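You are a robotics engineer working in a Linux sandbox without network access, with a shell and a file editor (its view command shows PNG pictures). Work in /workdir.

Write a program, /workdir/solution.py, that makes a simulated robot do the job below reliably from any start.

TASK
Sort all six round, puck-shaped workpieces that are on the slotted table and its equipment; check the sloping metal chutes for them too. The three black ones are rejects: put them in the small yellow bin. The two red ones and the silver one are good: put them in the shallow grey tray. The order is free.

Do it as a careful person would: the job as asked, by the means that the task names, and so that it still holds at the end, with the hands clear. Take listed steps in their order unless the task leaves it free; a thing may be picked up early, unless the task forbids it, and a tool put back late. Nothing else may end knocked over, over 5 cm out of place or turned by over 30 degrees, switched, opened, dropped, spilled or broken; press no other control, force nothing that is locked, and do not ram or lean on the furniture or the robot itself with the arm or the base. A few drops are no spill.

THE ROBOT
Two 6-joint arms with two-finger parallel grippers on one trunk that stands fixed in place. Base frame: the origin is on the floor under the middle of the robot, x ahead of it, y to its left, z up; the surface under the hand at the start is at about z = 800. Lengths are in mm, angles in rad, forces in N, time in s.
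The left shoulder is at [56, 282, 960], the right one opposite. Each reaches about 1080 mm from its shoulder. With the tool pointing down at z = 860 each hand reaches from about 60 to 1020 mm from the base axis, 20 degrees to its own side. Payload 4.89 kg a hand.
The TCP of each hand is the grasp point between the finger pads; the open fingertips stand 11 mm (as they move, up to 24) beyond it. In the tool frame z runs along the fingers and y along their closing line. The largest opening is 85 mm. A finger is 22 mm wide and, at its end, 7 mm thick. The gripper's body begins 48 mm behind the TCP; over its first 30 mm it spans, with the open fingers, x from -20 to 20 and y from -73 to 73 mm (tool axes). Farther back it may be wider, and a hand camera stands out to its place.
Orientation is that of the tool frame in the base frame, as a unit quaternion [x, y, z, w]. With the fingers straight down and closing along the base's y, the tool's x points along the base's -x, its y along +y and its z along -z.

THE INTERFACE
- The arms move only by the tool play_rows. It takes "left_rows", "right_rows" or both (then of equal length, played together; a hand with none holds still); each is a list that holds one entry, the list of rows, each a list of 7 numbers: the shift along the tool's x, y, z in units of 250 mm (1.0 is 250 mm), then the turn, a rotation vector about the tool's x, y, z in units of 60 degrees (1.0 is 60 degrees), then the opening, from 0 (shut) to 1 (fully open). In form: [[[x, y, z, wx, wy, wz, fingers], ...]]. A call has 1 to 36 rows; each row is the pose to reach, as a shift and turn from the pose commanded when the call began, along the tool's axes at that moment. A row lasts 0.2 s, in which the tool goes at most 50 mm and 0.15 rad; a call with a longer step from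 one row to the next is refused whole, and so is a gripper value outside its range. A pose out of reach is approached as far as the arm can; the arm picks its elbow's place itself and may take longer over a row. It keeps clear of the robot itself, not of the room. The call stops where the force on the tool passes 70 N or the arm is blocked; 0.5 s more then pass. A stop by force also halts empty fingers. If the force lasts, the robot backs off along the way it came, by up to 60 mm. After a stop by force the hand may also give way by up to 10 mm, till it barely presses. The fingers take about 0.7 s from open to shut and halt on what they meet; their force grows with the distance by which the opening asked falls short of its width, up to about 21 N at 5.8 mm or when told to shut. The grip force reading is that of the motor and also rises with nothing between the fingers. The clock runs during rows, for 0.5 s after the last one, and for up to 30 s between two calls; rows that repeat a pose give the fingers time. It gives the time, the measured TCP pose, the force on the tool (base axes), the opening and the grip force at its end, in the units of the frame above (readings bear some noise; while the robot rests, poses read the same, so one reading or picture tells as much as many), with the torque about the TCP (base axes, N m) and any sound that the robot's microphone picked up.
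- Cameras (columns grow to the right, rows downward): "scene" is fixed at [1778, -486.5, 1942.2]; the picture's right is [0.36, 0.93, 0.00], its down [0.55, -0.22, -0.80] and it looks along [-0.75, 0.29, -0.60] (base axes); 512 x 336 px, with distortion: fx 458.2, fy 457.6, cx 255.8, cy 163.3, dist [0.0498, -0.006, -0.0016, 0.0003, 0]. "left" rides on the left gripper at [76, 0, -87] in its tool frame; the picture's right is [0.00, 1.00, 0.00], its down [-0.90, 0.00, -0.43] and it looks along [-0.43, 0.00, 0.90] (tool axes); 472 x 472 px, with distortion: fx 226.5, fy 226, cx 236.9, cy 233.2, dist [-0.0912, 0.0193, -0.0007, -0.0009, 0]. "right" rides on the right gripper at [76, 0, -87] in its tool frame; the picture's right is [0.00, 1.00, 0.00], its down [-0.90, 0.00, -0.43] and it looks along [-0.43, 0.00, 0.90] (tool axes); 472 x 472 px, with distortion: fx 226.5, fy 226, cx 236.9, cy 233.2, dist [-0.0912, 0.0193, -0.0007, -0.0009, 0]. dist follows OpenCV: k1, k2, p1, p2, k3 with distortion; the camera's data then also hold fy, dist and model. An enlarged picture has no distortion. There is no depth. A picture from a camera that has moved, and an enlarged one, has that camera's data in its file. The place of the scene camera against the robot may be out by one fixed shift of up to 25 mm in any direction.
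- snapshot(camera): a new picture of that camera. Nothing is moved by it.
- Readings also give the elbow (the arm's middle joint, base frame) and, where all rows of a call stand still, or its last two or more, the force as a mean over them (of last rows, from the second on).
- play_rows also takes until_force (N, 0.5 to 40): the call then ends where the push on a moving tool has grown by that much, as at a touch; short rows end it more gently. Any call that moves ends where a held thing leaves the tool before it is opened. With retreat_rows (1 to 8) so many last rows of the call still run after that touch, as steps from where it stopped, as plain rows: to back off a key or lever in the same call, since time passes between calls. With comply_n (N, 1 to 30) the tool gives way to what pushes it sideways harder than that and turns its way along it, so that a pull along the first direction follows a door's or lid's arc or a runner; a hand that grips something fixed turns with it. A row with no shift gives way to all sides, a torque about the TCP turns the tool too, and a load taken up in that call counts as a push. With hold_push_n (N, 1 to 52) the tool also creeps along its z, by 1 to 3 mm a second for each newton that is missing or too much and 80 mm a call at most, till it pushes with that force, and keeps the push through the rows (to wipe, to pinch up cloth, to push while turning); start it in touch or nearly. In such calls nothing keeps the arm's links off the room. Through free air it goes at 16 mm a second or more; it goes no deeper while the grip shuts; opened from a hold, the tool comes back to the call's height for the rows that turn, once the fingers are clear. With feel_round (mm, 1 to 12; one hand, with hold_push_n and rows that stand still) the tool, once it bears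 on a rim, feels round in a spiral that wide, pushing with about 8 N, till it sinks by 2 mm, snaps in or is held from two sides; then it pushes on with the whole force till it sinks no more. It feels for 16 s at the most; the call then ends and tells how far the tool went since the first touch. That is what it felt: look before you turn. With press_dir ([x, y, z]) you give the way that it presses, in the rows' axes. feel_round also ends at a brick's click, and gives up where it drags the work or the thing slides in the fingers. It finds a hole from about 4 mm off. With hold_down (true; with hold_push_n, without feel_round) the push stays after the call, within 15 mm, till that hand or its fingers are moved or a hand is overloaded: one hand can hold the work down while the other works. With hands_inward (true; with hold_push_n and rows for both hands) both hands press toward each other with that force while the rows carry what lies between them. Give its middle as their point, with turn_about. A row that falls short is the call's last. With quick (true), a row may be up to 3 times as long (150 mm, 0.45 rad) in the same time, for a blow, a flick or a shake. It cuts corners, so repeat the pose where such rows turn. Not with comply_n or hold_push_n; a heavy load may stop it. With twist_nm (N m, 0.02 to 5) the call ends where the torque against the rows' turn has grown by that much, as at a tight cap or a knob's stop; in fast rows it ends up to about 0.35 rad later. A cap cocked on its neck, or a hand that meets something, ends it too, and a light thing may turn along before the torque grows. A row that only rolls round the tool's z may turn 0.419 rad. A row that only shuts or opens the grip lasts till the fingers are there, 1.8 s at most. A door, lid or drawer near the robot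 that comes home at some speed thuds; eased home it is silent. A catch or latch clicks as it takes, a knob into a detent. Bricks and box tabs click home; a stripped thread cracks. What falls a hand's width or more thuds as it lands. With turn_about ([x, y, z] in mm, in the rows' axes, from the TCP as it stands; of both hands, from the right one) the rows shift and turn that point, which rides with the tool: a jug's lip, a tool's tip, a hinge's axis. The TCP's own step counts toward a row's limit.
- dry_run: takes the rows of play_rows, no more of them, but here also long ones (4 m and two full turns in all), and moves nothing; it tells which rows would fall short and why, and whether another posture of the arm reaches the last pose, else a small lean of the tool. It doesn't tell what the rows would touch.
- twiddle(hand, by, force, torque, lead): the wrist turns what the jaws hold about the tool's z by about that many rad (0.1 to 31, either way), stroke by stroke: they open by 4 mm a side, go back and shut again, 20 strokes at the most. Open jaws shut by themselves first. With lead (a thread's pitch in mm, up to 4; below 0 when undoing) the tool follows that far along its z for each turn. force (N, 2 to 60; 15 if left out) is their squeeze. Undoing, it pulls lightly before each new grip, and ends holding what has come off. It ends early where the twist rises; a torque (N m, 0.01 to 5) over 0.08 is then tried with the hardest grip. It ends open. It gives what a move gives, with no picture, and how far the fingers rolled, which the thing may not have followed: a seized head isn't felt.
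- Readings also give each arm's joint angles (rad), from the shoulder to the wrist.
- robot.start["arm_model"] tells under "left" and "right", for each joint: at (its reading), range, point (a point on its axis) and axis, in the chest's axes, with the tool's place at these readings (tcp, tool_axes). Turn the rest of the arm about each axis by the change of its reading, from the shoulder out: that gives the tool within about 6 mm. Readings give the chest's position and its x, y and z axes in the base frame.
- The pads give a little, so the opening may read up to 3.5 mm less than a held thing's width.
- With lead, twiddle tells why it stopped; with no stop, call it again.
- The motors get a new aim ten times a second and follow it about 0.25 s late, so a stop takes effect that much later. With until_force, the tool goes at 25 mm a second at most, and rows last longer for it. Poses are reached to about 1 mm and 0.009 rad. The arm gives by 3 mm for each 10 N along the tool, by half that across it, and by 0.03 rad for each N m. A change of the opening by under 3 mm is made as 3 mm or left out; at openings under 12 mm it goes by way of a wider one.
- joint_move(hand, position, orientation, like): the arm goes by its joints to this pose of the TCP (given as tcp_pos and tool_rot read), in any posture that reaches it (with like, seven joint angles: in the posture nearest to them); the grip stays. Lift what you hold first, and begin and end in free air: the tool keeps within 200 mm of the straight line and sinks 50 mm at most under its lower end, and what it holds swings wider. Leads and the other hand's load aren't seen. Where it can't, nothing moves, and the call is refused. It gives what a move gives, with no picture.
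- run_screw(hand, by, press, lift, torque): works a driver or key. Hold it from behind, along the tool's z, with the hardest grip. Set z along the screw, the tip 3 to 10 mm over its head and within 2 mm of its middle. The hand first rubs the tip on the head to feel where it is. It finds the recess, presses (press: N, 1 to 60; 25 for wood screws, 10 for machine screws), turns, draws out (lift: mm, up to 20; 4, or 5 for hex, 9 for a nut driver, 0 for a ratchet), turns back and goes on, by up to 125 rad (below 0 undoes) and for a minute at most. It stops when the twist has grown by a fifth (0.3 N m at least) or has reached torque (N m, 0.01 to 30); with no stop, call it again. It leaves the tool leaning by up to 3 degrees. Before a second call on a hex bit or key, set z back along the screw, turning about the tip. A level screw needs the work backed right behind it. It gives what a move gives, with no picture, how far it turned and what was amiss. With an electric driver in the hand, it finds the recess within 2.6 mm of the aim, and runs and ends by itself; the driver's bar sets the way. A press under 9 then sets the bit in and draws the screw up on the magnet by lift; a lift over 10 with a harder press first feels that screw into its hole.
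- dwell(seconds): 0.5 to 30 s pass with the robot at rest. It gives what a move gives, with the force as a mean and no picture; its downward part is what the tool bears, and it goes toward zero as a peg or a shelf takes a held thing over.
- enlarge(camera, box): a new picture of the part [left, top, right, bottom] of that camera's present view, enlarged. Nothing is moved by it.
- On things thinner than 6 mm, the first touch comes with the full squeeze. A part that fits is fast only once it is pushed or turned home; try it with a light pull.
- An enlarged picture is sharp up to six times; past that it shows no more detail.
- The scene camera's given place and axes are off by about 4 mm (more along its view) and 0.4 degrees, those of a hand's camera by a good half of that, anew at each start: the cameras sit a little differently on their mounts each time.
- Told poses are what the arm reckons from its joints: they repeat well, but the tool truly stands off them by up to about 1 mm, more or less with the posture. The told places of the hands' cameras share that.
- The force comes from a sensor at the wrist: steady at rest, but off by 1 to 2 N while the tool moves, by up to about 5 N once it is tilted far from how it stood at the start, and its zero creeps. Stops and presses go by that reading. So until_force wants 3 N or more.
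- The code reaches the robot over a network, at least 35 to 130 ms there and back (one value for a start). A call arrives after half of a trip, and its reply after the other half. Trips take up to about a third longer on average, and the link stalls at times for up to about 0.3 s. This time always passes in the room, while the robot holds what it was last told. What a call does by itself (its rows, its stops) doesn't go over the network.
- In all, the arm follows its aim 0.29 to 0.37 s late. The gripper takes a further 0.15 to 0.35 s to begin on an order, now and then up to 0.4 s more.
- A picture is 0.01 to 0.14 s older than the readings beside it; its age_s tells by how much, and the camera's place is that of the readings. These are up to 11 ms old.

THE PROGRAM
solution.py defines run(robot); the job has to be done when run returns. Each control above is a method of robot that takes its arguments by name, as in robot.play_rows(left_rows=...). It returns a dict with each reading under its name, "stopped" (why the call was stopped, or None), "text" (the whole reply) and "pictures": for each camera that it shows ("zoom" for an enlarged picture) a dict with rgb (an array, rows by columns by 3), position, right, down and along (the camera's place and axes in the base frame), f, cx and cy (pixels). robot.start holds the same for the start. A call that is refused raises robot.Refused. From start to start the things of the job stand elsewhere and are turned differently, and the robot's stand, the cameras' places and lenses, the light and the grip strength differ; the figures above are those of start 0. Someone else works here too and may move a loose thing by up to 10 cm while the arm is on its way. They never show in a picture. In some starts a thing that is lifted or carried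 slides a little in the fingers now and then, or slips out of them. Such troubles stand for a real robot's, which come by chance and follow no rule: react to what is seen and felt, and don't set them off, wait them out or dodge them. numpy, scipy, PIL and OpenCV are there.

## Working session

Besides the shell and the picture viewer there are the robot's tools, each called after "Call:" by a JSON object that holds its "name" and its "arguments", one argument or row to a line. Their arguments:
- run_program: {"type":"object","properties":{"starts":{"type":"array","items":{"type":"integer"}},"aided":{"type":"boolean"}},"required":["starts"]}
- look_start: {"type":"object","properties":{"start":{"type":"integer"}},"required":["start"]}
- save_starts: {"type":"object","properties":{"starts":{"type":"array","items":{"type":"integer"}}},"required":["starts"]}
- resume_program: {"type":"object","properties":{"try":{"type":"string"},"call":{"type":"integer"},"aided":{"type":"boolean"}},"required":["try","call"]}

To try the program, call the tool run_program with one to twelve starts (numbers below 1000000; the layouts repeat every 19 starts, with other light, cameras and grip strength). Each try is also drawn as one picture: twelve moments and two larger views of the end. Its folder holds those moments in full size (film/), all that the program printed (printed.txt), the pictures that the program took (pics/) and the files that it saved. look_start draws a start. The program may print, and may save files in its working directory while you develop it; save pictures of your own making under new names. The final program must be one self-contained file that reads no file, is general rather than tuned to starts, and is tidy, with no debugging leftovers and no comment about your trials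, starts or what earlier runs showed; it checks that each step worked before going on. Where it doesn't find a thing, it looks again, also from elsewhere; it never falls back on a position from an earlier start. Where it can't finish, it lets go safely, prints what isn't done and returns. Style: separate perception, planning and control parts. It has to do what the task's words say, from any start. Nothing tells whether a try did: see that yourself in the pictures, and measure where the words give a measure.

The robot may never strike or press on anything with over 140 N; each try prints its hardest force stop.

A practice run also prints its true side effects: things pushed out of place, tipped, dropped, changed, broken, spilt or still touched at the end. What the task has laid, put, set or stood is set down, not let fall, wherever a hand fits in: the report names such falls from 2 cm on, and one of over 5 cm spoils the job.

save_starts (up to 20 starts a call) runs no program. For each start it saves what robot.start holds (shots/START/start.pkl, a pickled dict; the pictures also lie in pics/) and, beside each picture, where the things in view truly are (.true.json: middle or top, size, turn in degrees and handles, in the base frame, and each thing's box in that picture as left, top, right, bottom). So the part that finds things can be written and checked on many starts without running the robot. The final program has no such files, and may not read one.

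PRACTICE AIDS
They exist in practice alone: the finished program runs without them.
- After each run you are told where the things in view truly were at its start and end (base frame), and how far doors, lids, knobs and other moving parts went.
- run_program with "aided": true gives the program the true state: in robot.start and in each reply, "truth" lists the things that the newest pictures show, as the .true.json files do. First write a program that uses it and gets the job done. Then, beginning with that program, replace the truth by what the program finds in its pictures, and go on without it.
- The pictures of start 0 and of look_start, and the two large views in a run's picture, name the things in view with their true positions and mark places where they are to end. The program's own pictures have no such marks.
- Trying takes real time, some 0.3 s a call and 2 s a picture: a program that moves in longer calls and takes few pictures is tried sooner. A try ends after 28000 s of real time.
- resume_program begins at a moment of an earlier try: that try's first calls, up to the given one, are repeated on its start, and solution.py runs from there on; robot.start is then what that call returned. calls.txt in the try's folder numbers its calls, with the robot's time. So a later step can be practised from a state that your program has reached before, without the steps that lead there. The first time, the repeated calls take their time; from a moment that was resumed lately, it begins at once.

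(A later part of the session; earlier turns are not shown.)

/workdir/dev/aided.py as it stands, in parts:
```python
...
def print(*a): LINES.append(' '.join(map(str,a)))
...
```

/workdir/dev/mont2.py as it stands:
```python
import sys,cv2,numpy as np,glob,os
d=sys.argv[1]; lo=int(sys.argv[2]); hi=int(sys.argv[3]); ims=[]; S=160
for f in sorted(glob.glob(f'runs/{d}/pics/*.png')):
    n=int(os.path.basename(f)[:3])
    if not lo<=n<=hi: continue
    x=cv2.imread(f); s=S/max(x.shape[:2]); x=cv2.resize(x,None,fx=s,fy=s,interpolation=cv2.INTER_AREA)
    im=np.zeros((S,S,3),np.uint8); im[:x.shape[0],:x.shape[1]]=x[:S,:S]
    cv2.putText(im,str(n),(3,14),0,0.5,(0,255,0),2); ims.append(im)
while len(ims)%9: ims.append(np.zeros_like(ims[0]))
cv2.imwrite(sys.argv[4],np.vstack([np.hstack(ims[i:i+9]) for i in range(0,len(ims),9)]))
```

Call:
{"name": "run_program", "arguments": {
  "starts": [3005,3007,3012,3006,3016,3019]
}}

```text
start 3005: the program ran to its end; ended at 288 s after 145 calls; force stops 0; side effects: none; picture: runs/027_start3005/film.png
truly, at the start (base frame, mm): black workpiece middle [356.0, 270.0, 811.0], turned -119.0 degrees; yellow reject tray middle [488.0, -5.0, 820.0], turned -141.0 degrees; black workpiece middle [872.0, -130.0, 843.0], turned -90.0 degrees; black workpiece middle [872.0, -173.0, 852.0], turned -90.0 degrees; red workpiece middle [298.0, 146.0, 812.0], turned 89.0 degrees; grey stock tray top [390.0, 501.0, 803.0], turned -90.0 degrees; red workpiece middle [477.0, 172.0, 812.0], turned 101.0 degrees; silver workpiece middle [365.0, -25.0, 812.0], turned -22.0 degrees; near arm forearm middle [608.0, -287.0, 950.0], turned to 48.0 degrees (shut -30.0, open 60.0); steel pallet two middle [600.0, 458.0, 810.0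], turned -90.0 degrees; near arm upper link middle [665.0, -297.0, 957.0], turned to 0.0 degrees (shut -12.0, open 40.0); near arm wrist middle [538.0, -287.0, 866.0], turned to 2.0 degrees (shut -60.0, open 70.0); near arm turret middle [676.0, -283.0, 871.0], turned to 0.0 degrees (shut -110.0, open 12.0); grey stock tray middle [390.0, 501.0, 811.0], turned -90.0 degrees; near arm right jaw middle [500.0, -269.0, 818.0], slid to -0.0 (shut -4.0, open 17.0); near arm left jaw middle [500.0, -305.0, 818.0], slid to -0.0 (shut -4.0, open 17.0)
truly, at the end (base frame, mm): black workpiece middle [463.0, 7.0, 815.0], turned -171.0 degrees; yellow reject tray middle [488.0, -5.0, 820.0], turned -141.0 degrees; black workpiece middle [492.0, -31.0, 815.0], turned -54.0 degrees; black workpiece middle [509.0, 10.0, 815.0], turned -47.0 degrees; red workpiece middle [390.0, 435.0, 816.0], turned 89.0 degrees; grey stock tray top [390.0, 501.0, 803.0], turned -90.0 degrees; red workpiece middle [392.0, 564.0, 816.0], turned 100.0 degrees; silver workpiece middle [390.0, 500.0, 816.0], turned -30.0 degrees; grey stock tray middle [390.0, 501.0, 811.0], turned -90.0 degrees; steel pallet two middle [600.0, 458.0, 810.0], turned -90.0 degrees; near arm wrist middle [538.0, -287.0, 866.0], turned to 2.0 degrees (shut -60.0, open 70.0); near arm forearm middle [608.0, -287.0, 950.0], turned to 48.0 degrees (shut -30.0, open 60.0); near arm left jaw middle [500.0, -305.0, 818.0], slid to -0.0 (shut -4.0, open 17.0); near arm right jaw middle [500.0, -269.0, 818.0], slid to -0.0 (shut -4.0, open 17.0); red air valve middle [465.0, -318.0, 751.0], turned to 0.0 degrees (shut 0.0, open 90.0); near arm upper link middle [665.0, -297.0, 957.0], turned to 0.0 degrees (shut -12.0, open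 40.0)
truly, parts that move: near arm forearm turns from -30 (shut) to 60 (open) degrees: 48 at the start, 48 to 48 on the way, 48 at the end; near arm upper link turns from -12 (shut) to 40 (open) degrees: 0 at the start, 0 to 0 on the way, 0 at the end; near arm wrist turns from -60 (shut) to 70 (open) degrees: 2 at the start, 2 to 2 on the way, 2 at the end; near arm turret turns from -110 (shut) to 12 (open) degrees: 0 at the start, 0 to 0 on the way, 0 at the end; near arm right jaw slides from -4 (shut) to 17 (open) mm: -0 at the start, -0 to -0 on the way, -0 at the end; near arm left jaw slides from -4 (shut) to 17 (open) mm: -0 at the start, -0 to -0 on the way, -0 at the end; red air valve turns from 0 (shut) to 90 (open) degrees: 0 at the start, 0 to 0 on the way, 0 at the end; far arm turret turns from -40 (shut) to 110 (open) degrees: -0 at the start, -0 to -0 on the way, -0 at the end
All six workpieces are sorted.

start 3007: the program ran to its end; ended at 307 s after 158 calls; force stops 0; side effects: none; picture: runs/027_start3007/film.png
truly, at the start (base frame, mm): black workpiece middle [469.0, 49.0, 811.0], turned 152.0 degrees; yellow reject tray middle [282.0, 29.0, 820.0], turned -102.0 degrees; black workpiece middle [822.0, -181.0, 843.0], turned -90.0 degrees; black workpiece middle [822.0, -223.0, 852.0], turned -90.0 degrees; red workpiece middle [449.0, 247.0, 812.0], turned -148.0 degrees; grey stock tray top [340.0, 432.0, 803.0], turned -90.0 degrees; red workpiece middle [327.0, 250.0, 812.0], turned 138.0 degrees; silver workpiece middle [226.0, 230.0, 812.0], turned 102.0 degrees; near arm forearm middle [558.0, -337.0, 950.0], turned to 48.0 degrees (shut -30.0, open 60.0); near arm upper link middle [615.0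, -347.0, 957.0], turned to 0.0 degrees (shut -12.0, open 40.0); near arm turret middle [626.0, -334.0, 871.0], turned to 0.0 degrees (shut -110.0, open 12.0); near arm wrist middle [488.0, -337.0, 866.0], turned to 2.0 degrees (shut -60.0, open 70.0); steel pallet two middle [550.0, 408.0, 810.0], turned -90.0 degrees; near arm right jaw middle [450.0, -319.0, 818.0], slid to -0.0 (shut -4.0, open 17.0); near arm left jaw middle [450.0, -355.0, 818.0], slid to -0.0 (shut -4.0, open 17.0); steel pallet three middle [550.0, 160.0, 810.0], turned -90.0 degrees
truly, at the end (base frame, mm): black workpiece middle [257.0, 21.0, 815.0], turned 143.0 degrees; yellow reject tray middle [282.0, 29.0, 820.0], turned -102.0 degrees; black workpiece middle [305.0, 7.0, 815.0], turned -18.0 degrees; black workpiece middle [290.0, 57.0, 815.0], turned -8.0 degrees; red workpiece middle [341.0, 429.0, 816.0], turned -148.0 degrees; grey stock tray top [340.0, 432.0, 803.0], turned -90.0 degrees; red workpiece middle [346.0, 367.0, 816.0], turned 143.0 degrees; silver workpiece middle [341.0, 491.0, 816.0], turned 101.0 degrees; near arm forearm middle [558.0, -337.0, 950.0], turned to 48.0 degrees (shut -30.0, open 60.0); near arm wrist middle [488.0, -337.0, 866.0], turned to 2.0 degrees (shut -60.0, open 70.0); near arm left jaw middle [450.0, -355.0, 818.0], slid to -0.0 (shut -4.0, open 17.0); grey stock tray middle [340.0, 432.0, 811.0], turned -90.0 degrees; steel pallet two middle [550.0, 408.0, 810.0], turned -90.0 degrees; near arm right jaw middle [450.0, -319.0, 818.0], slid to -0.0 (shut -4.0, open 17.0); near arm upper link middle [615.0, -347.0, 957.0], turned to 0.0 degrees (shut -12.0, open 40.0); red air valve middle [415.0, -369.0, 751.0], turned to 0.0 degrees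 (shut 0.0, open 90.0)
truly, parts that move: near arm forearm turns from -30 (shut) to 60 (open) degrees: 48 at the start, 48 to 48 on the way, 48 at the end; near arm upper link turns from -12 (shut) to 40 (open) degrees: 0 at the start, 0 to 0 on the way, 0 at the end; near arm turret turns from -110 (shut) to 12 (open) degrees: 0 at the start, 0 to 0 on the way, 0 at the end; near arm wrist turns from -60 (shut) to 70 (open) degrees: 2 at the start, 2 to 2 on the way, 2 at the end; near arm right jaw slides from -4 (shut) to 17 (open) mm: -0 at the start, -0 to -0 on the way, -0 at the end; near arm left jaw slides from -4 (shut) to 17 (open) mm: -0 at the start, -0 to -0 on the way, -0 at the end; red air valve turns from 0 (shut) to 90 (open) degrees: 0 at the start, 0 to 0 on the way, 0 at the end; far arm upper link turns from -12 (shut) to 40 (open) degrees: 0 at the start, 0 to 0 on the way, 0 at the end
All six workpieces are sorted.

start 3012: the program ran to its end; ended at 343 s after 176 calls; force stops 0; side effects: none; picture: runs/027_start3012/film.png
truly, at the start (base frame, mm): black workpiece middle [425.0, 198.0, 811.0], turned -24.0 degrees; yellow reject tray middle [310.0, -7.0, 820.0], turned 135.0 degrees; black workpiece middle [822.0, -181.0, 843.0], turned -90.0 degrees; black workpiece middle [822.0, -223.0, 852.0], turned -90.0 degrees; red workpiece middle [327.0, 223.0, 812.0], turned -141.0 degrees; grey stock tray top [340.0, 407.0, 803.0], turned -90.0 degrees; red workpiece middle [437.0, 8.0, 812.0], turned 180.0 degrees; silver workpiece middle [251.0, 221.0, 812.0], turned 74.0 degrees; near arm forearm middle [558.0, -337.0, 950.0], turned to 48.0 degrees (shut -30.0, open 60.0); near arm upper link middle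 [615.0, -347.0, 957.0], turned to 0.0 degrees (shut -12.0, open 40.0); near arm turret middle [626.0, -334.0, 871.0], turned to 0.0 degrees (shut -110.0, open 12.0); near arm wrist middle [488.0, -337.0, 866.0], turned to 2.0 degrees (shut -60.0, open 70.0); near arm right jaw middle [450.0, -319.0, 818.0], slid to -0.0 (shut -4.0, open 17.0); near arm left jaw middle [450.0, -355.0, 818.0], slid to -0.0 (shut -4.0, open 17.0); steel pallet two middle [550.0, 408.0, 810.0], turned -90.0 degrees; steel pallet three middle [550.0, 160.0, 810.0], turned -90.0 degrees
truly, at the end (base frame, mm): black workpiece middle [316.0, 18.0, 815.0], turned 21.0 degrees; yellow reject tray middle [310.0, -7.0, 820.0], turned 135.0 degrees; black workpiece middle [282.0, -13.0, 815.0], turned -11.0 degrees; black workpiece middle [329.0, -26.0, 815.0], turned -140.0 degrees; red workpiece middle [339.0, 343.0, 816.0], turned -141.0 degrees; grey stock tray top [340.0, 407.0, 803.0], turned -90.0 degrees; red workpiece middle [338.0, 406.0, 816.0], turned 176.0 degrees; silver workpiece middle [341.0, 471.0, 816.0], turned 74.0 degrees; near arm forearm middle [558.0, -337.0, 950.0], turned to 48.0 degrees (shut -30.0, open 60.0); near arm wrist middle [488.0, -337.0, 866.0], turned to 2.0 degrees (shut -60.0, open 70.0); near arm left jaw middle [450.0, -355.0, 818.0], slid to -0.0 (shut -4.0, open 17.0); steel pallet two middle [550.0, 408.0, 810.0], turned -90.0 degrees; near arm right jaw middle [450.0, -319.0, 818.0], slid to -0.0 (shut -4.0, open 17.0); grey stock tray middle [340.0, 407.0, 811.0], turned -90.0 degrees; near arm upper link middle [615.0, -347.0, 957.0], turned to 0.0 degrees (shut -12.0, open 40.0); red air valve middle [415.0, -369.0, 751.0], turned to 0.0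 degrees (shut 0.0, open 90.0)
truly, parts that move: near arm forearm turns from -30 (shut) to 60 (open) degrees: 48 at the start, 48 to 48 on the way, 48 at the end; near arm upper link turns from -12 (shut) to 40 (open) degrees: 0 at the start, 0 to 0 on the way, 0 at the end; near arm turret turns from -110 (shut) to 12 (open) degrees: 0 at the start, 0 to 0 on the way, 0 at the end; near arm wrist turns from -60 (shut) to 70 (open) degrees: 2 at the start, 2 to 2 on the way, 2 at the end; near arm right jaw slides from -4 (shut) to 17 (open) mm: -0 at the start, -0 to -0 on the way, -0 at the end; near arm left jaw slides from -4 (shut) to 17 (open) mm: -0 at the start, -0 to -0 on the way, -0 at the end; red air valve turns from 0 (shut) to 90 (open) degrees: 0 at the start, 0 to 0 on the way, 0 at the end; far arm turret turns from -40 (shut) to 110 (open) degrees: -0 at the start, -0 to -0 on the way, -0 at the end
All six workpieces are sorted.

start 3006: the program ran to its end; ended at 312 s after 154 calls; force stops 0; side effects: none; picture: runs/027_start3006/film.png
truly, at the start (base frame, mm): black workpiece middle [384.0, 92.0, 811.0], turned 77.0 degrees; yellow reject tray middle [320.0, -45.0, 820.0], turned -17.0 degrees; black workpiece middle [822.0, -130.0, 843.0], turned -90.0 degrees; black workpiece middle [822.0, -173.0, 852.0], turned -90.0 degrees; red workpiece middle [230.0, 112.0, 812.0], turned -111.0 degrees; grey stock tray top [405.0, 350.0, 803.0], turned -90.0 degrees; red workpiece middle [458.0, 109.0, 812.0], turned -78.0 degrees; silver workpiece middle [311.0, 73.0, 812.0], turned 85.0 degrees; near arm forearm middle [558.0, -287.0, 950.0], turned to 48.0 degrees (shut -30.0, open 60.0); near arm upper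 link middle [615.0, -297.0, 957.0], turned to 0.0 degrees (shut -12.0, open 40.0); near arm wrist middle [488.0, -287.0, 866.0], turned to 2.0 degrees (shut -60.0, open 70.0); near arm turret middle [626.0, -283.0, 871.0], turned to 0.0 degrees (shut -110.0, open 12.0); steel pallet three middle [550.0, 210.0, 810.0], turned -90.0 degrees; steel pallet two middle [550.0, 458.0, 810.0], turned -90.0 degrees; near arm right jaw middle [450.0, -269.0, 818.0], slid to -0.0 (shut -4.0, open 17.0); near arm left jaw middle [450.0, -305.0, 818.0], slid to -0.0 (shut -4.0, open 17.0)
truly, at the end (base frame, mm): black workpiece middle [328.0, -73.0, 815.0], turned 151.0 degrees; yellow reject tray middle [320.0, -45.0, 820.0], turned -17.0 degrees; black workpiece middle [342.0, -27.0, 815.0], turned 72.0 degrees; black workpiece middle [294.0, -33.0, 815.0], turned -111.0 degrees; red workpiece middle [405.0, 286.0, 816.0], turned -111.0 degrees; grey stock tray top [405.0, 350.0, 803.0], turned -90.0 degrees; red workpiece middle [406.0, 350.0, 816.0], turned -78.0 degrees; silver workpiece middle [408.0, 413.0, 816.0], turned 75.0 degrees; steel pallet two middle [550.0, 458.0, 810.0], turned -90.0 degrees; near arm forearm middle [558.0, -287.0, 950.0], turned to 48.0 degrees (shut -30.0, open 60.0); near arm wrist middle [488.0, -287.0, 866.0], turned to 2.0 degrees (shut -60.0, open 70.0); near arm left jaw middle [450.0, -305.0, 818.0], slid to -0.0 (shut -4.0, open 17.0); grey stock tray middle [405.0, 350.0, 811.0], turned -90.0 degrees; near arm right jaw middle [450.0, -269.0, 818.0], slid to -0.0 (shut -4.0, open 17.0); near arm upper link middle [615.0, -297.0, 957.0], turned to 0.0 degrees (shut -12.0, open 40.0); red air valve middle [415.0, -318.0, 751.0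], turned to 0.0 degrees (shut 0.0, open 90.0)
truly, parts that move: near arm forearm turns from -30 (shut) to 60 (open) degrees: 48 at the start, 48 to 48 on the way, 48 at the end; near arm upper link turns from -12 (shut) to 40 (open) degrees: 0 at the start, 0 to 0 on the way, 0 at the end; near arm wrist turns from -60 (shut) to 70 (open) degrees: 2 at the start, 2 to 2 on the way, 2 at the end; near arm turret turns from -110 (shut) to 12 (open) degrees: 0 at the start, 0 to 0 on the way, 0 at the end; near arm right jaw slides from -4 (shut) to 17 (open) mm: -0 at the start, -0 to -0 on the way, -0 at the end; near arm left jaw slides from -4 (shut) to 17 (open) mm: -0 at the start, -0 to -0 on the way, -0 at the end; red air valve turns from 0 (shut) to 90 (open) degrees: 0 at the start, 0 to 0 on the way, 0 at the end; far arm upper link turns from -12 (shut) to 40 (open) degrees: 0 at the start, 0 to 0 on the way, 0 at the end
All six workpieces are sorted.

start 3016: the program ran to its end; ended at 287 s after 146 calls; force stops 0; side effects: none; picture: runs/027_start3016/film.png
truly, at the start (base frame, mm): black workpiece middle [425.0, 241.0, 811.0], turned 42.0 degrees; yellow reject tray middle [329.0, -28.0, 820.0], turned 106.0 degrees; black workpiece middle [822.0, -130.0, 843.0], turned -90.0 degrees; black workpiece middle [822.0, -173.0, 852.0], turned -90.0 degrees; red workpiece middle [292.0, 188.0, 812.0], turned -92.0 degrees; grey stock tray top [340.0, 399.0, 803.0], turned -90.0 degrees; red workpiece middle [461.0, -31.0, 812.0], turned 19.0 degrees; silver workpiece middle [320.0, 86.0, 812.0], turned -31.0 degrees; near arm forearm middle [558.0, -287.0, 950.0], turned to 48.0 degrees (shut -30.0, open 60.0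); near arm upper link middle [615.0, -297.0, 957.0], turned to 0.0 degrees (shut -12.0, open 40.0); near arm turret middle [626.0, -283.0, 871.0], turned to 0.0 degrees (shut -110.0, open 12.0); near arm wrist middle [488.0, -287.0, 866.0], turned to 2.0 degrees (shut -60.0, open 70.0); steel pallet two middle [550.0, 458.0, 810.0], turned -90.0 degrees; steel pallet three middle [550.0, 210.0, 810.0], turned -90.0 degrees; near arm right jaw middle [450.0, -269.0, 818.0], slid to -0.0 (shut -4.0, open 17.0); near arm left jaw middle [450.0, -305.0, 818.0], slid to -0.0 (shut -4.0, open 17.0)
truly, at the end (base frame, mm): black workpiece middle [346.0, -10.0, 815.0], turned 123.0 degrees; yellow reject tray middle [329.0, -28.0, 820.0], turned 106.0 degrees; black workpiece middle [298.0, -25.0, 815.0], turned 14.0 degrees; black workpiece middle [334.0, -55.0, 815.0], turned -163.0 degrees; red workpiece middle [340.0, 460.0, 816.0], turned -92.0 degrees; grey stock tray top [340.0, 399.0, 803.0], turned -90.0 degrees; red workpiece middle [344.0, 331.0, 816.0], turned 19.0 degrees; silver workpiece middle [339.0, 396.0, 816.0], turned 18.0 degrees; steel pallet two middle [550.0, 458.0, 810.0], turned -90.0 degrees; near arm forearm middle [558.0, -287.0, 950.0], turned to 48.0 degrees (shut -30.0, open 60.0); near arm wrist middle [488.0, -287.0, 866.0], turned to 2.0 degrees (shut -60.0, open 70.0); near arm left jaw middle [450.0, -305.0, 818.0], slid to -0.0 (shut -4.0, open 17.0); grey stock tray middle [340.0, 399.0, 811.0], turned -90.0 degrees; near arm right jaw middle [450.0, -269.0, 818.0], slid to -0.0 (shut -4.0, open 17.0); near arm upper link middle [615.0, -297.0, 957.0], turned to 0.0 degrees (shut -12.0, open 40.0); red air valve middle [415.0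, -318.0, 751.0], turned to 0.0 degrees (shut 0.0, open 90.0)
truly, parts that move: near arm forearm turns from -30 (shut) to 60 (open) degrees: 48 at the start, 48 to 48 on the way, 48 at the end; near arm upper link turns from -12 (shut) to 40 (open) degrees: 0 at the start, 0 to 0 on the way, 0 at the end; near arm turret turns from -110 (shut) to 12 (open) degrees: 0 at the start, 0 to 0 on the way, 0 at the end; near arm wrist turns from -60 (shut) to 70 (open) degrees: 2 at the start, 2 to 2 on the way, 2 at the end; near arm right jaw slides from -4 (shut) to 17 (open) mm: -0 at the start, -0 to -0 on the way, -0 at the end; near arm left jaw slides from -4 (shut) to 17 (open) mm: -0 at the start, -0 to -0 on the way, -0 at the end; red air valve turns from 0 (shut) to 90 (open) degrees: 0 at the start, 0 to 0 on the way, 0 at the end; far arm upper link turns from -12 (shut) to 40 (open) degrees: 0 at the start, 0 to 0 on the way, 0 at the end
All six workpieces are sorted.

start 3019: the program ran to its end; ended at 297 s after 148 calls; force stops 0; side effects: none; picture: runs/027_start3019/film.png
truly, at the start (base frame, mm): black workpiece middle [479.0, 120.0, 811.0], turned -92.0 degrees; yellow reject tray middle [314.0, -20.0, 820.0], turned -145.0 degrees; black workpiece middle [872.0, -131.0, 843.0], turned -90.0 degrees; black workpiece middle [872.0, -173.0, 852.0], turned -90.0 degrees; red workpiece middle [389.0, 131.0, 812.0], turned 92.0 degrees; grey stock tray top [390.0, 290.0, 803.0], turned -90.0 degrees; red workpiece middle [512.0, 2.0, 812.0], turned -18.0 degrees; silver workpiece middle [495.0, -104.0, 812.0], turned -11.0 degrees; near arm upper link middle [665.0, -297.0, 957.0], turned to 0.0 degrees (shut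 -12.0, open 40.0); near arm forearm middle [608.0, -287.0, 950.0], turned to 48.0 degrees (shut -30.0, open 60.0); near arm turret middle [676.0, -284.0, 871.0], turned to 0.0 degrees (shut -110.0, open 12.0); near arm wrist middle [538.0, -287.0, 866.0], turned to 2.0 degrees (shut -60.0, open 70.0); near arm right jaw middle [500.0, -269.0, 818.0], slid to -0.0 (shut -4.0, open 17.0); near arm left jaw middle [500.0, -305.0, 818.0], slid to -0.0 (shut -4.0, open 17.0); steel pallet two middle [600.0, 458.0, 810.0], turned -90.0 degrees; steel pallet three middle [600.0, 210.0, 810.0], turned -90.0 degrees
truly, at the end (base frame, mm): black workpiece middle [292.0, -9.0, 815.0], turned 165.0 degrees; yellow reject tray middle [314.0, -20.0, 820.0], turned -145.0 degrees; black workpiece middle [319.0, -47.0, 815.0], turned -57.0 degrees; black workpiece middle [339.0, -5.0, 815.0], turned -49.0 degrees; red workpiece middle [392.0, 226.0, 816.0], turned 20.0 degrees; grey stock tray top [390.0, 290.0, 803.0], turned -90.0 degrees; red workpiece middle [390.0, 353.0, 816.0], turned -19.0 degrees; silver workpiece middle [390.0, 289.0, 816.0], turned -11.0 degrees; steel pallet two middle [600.0, 458.0, 810.0], turned -90.0 degrees; near arm wrist middle [538.0, -287.0, 866.0], turned to 2.0 degrees (shut -60.0, open 70.0); near arm forearm middle [608.0, -287.0, 950.0], turned to 48.0 degrees (shut -30.0, open 60.0); near arm left jaw middle [500.0, -305.0, 818.0], slid to -0.0 (shut -4.0, open 17.0); near arm right jaw middle [500.0, -269.0, 818.0], slid to -0.0 (shut -4.0, open 17.0); grey stock tray middle [390.0, 290.0, 811.0], turned -90.0 degrees; red air valve middle [465.0, -319.0, 751.0], turned to 0.0 degrees (shut 0.0, open 90.0); near arm upper link middle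 [665.0, -297.0, 957.0], turned to 0.0 degrees (shut -12.0, open 40.0)
truly, parts that move: near arm upper link turns from -12 (shut) to 40 (open) degrees: 0 at the start, 0 to 0 on the way, 0 at the end; near arm forearm turns from -30 (shut) to 60 (open) degrees: 48 at the start, 48 to 48 on the way, 48 at the end; near arm turret turns from -110 (shut) to 12 (open) degrees: 0 at the start, 0 to 0 on the way, 0 at the end; near arm wrist turns from -60 (shut) to 70 (open) degrees: 2 at the start, 2 to 2 on the way, 2 at the end; near arm right jaw slides from -4 (shut) to 17 (open) mm: -0 at the start, -0 to -0 on the way, -0 at the end; near arm left jaw slides from -4 (shut) to 17 (open) mm: -0 at the start, -0 to -0 on the way, -0 at the end; red air valve turns from 0 (shut) to 90 (open) degrees: 0 at the start, 0 to 0 on the way, 0 at the end; far arm upper link turns from -12 (shut) to 40 (open) degrees: 0 at the start, 0 to 0 on the way, 0 at the end
All six workpieces are sorted.
```

```bash
cd /workdir && md5sum solution.py dev/solution_v2_clean.py && python3 dev/mont2.py 027_start3012 45 260 dev/a.png && python3 dev/mont2.py 027_start3007 45 260 dev/b.png && python3 - <<'E'
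import cv2,numpy as np,glob
ims=[cv2.imread(f'dev/{n}.png') for n in 'ab']
bar=np.full((8,ims[0].shape[1],3),255,np.uint8)
cv2.imwrite('dev/m1.png',np.vstack([ims[0],bar,ims[1]]))
# last two pictures (final checks of both containers) of all 26 tries
tiles=[];S=110
for d in sorted(glob.glob('runs/02[457]_start*')):
    fs=sorted(glob.glob(d+'/pics/*_zoom.png'))[-2:]
    for f in fs:
        x=cv2.imread(f); s=S/max(x.shape[:2]); x=cv2.resize(x,None,fx=s,fy=s,interpolation=cv2.INTER_AREA)
        im=np.zeros((S,S,3),np.uint8); im[:x.shape[0],:x.shape[1]]=x[:S,:S]
        cv2.putText(im,d[-4:],(2,11),0,0.4,(0,255,0),1); tiles.append(im)
print(len(tiles)//2)
while len(tiles)%12: tiles.append(np.zeros_like(tiles[0]))
cv2.imwrite('dev/m2.png',np.vstack([np.hstack(tiles[i:i+12]) for i in range(0,len(tiles),12)]))
E
```

```text
a79c2be13bce9c6bbdd2c7b5c82fa800  solution.py
a79c2be13bce9c6bbdd2c7b5c82fa800  dev/solution_v2_clean.py
26
```

View /workdir/dev/m1.png

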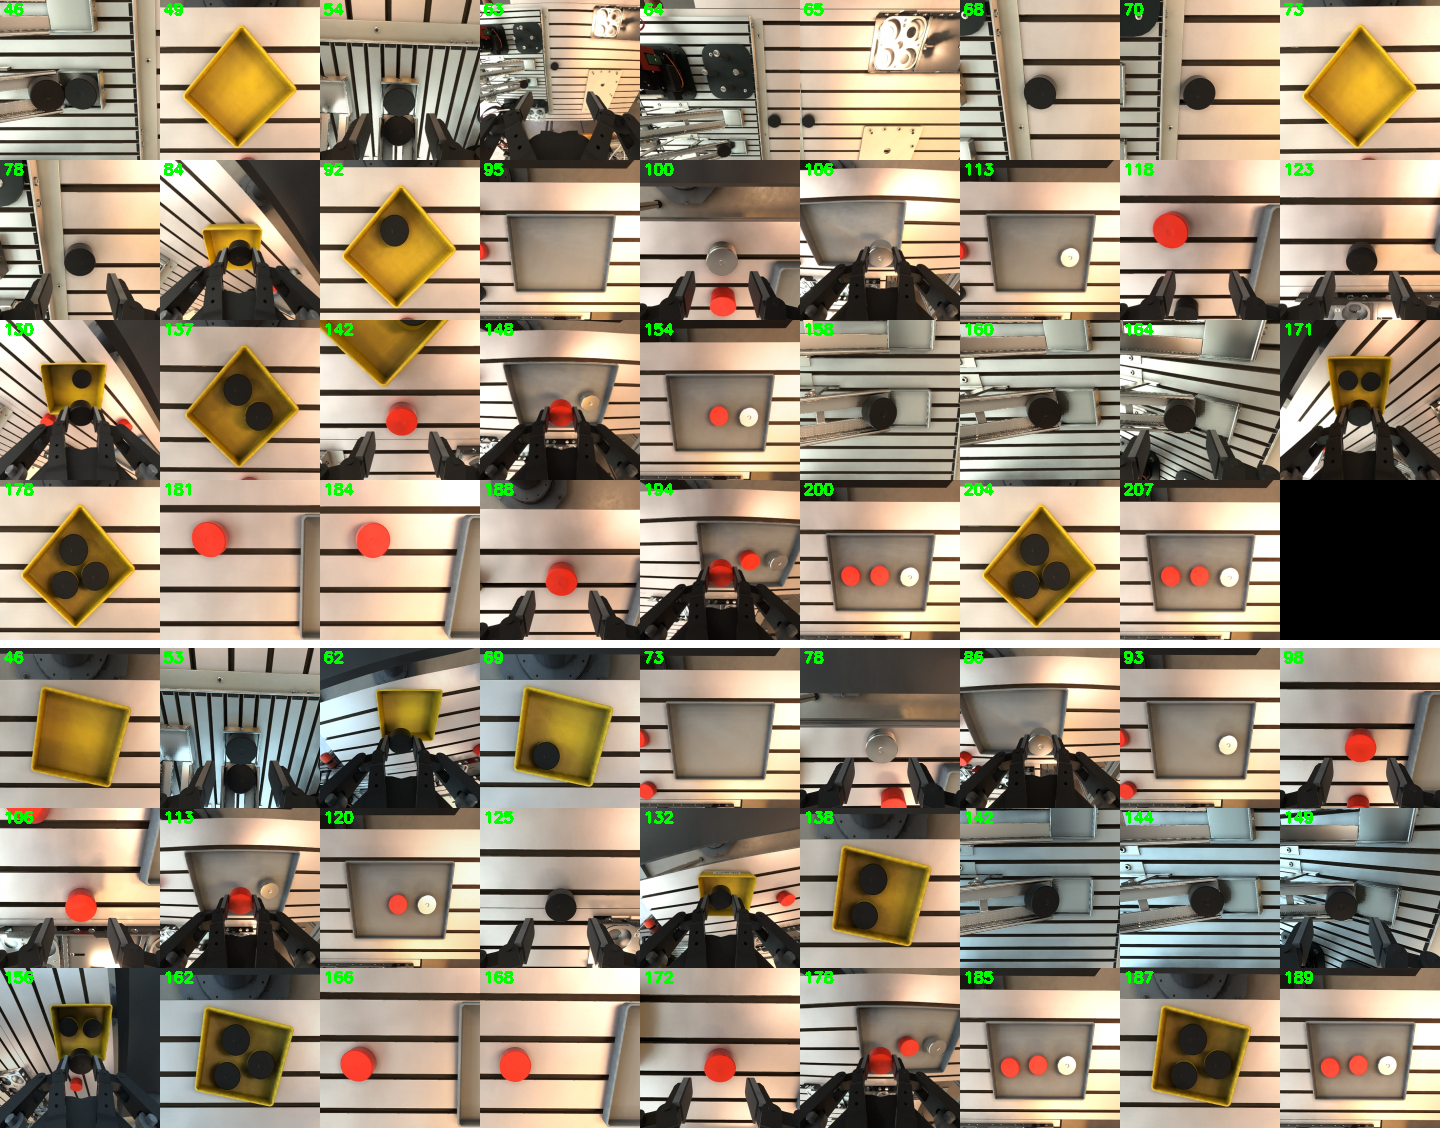

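View /workdir/dev/m2.png

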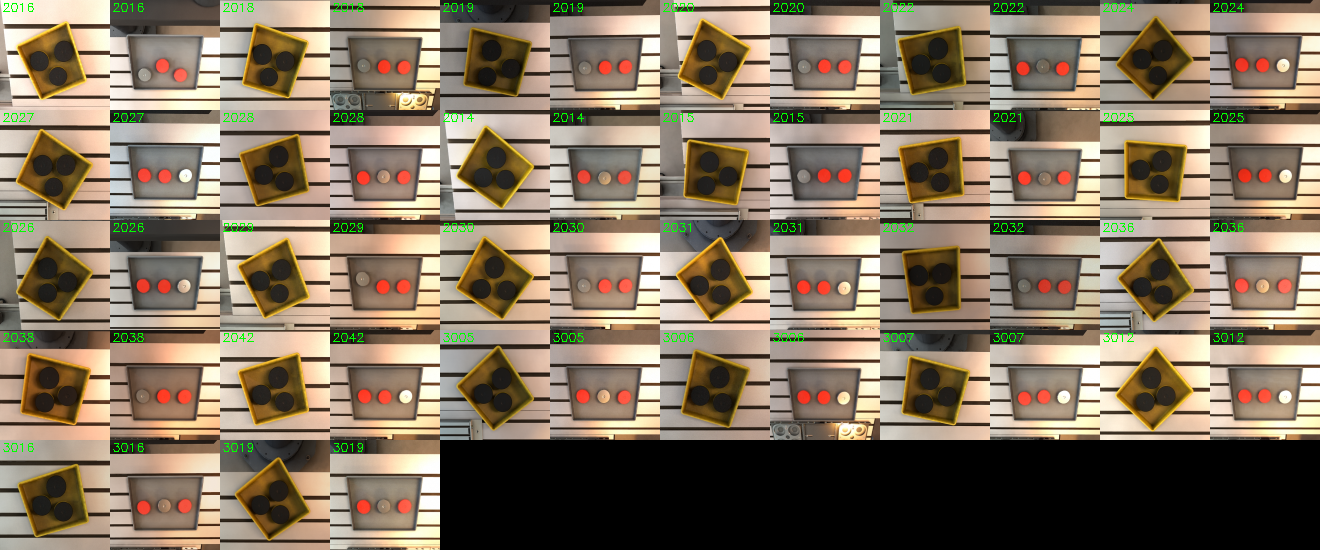

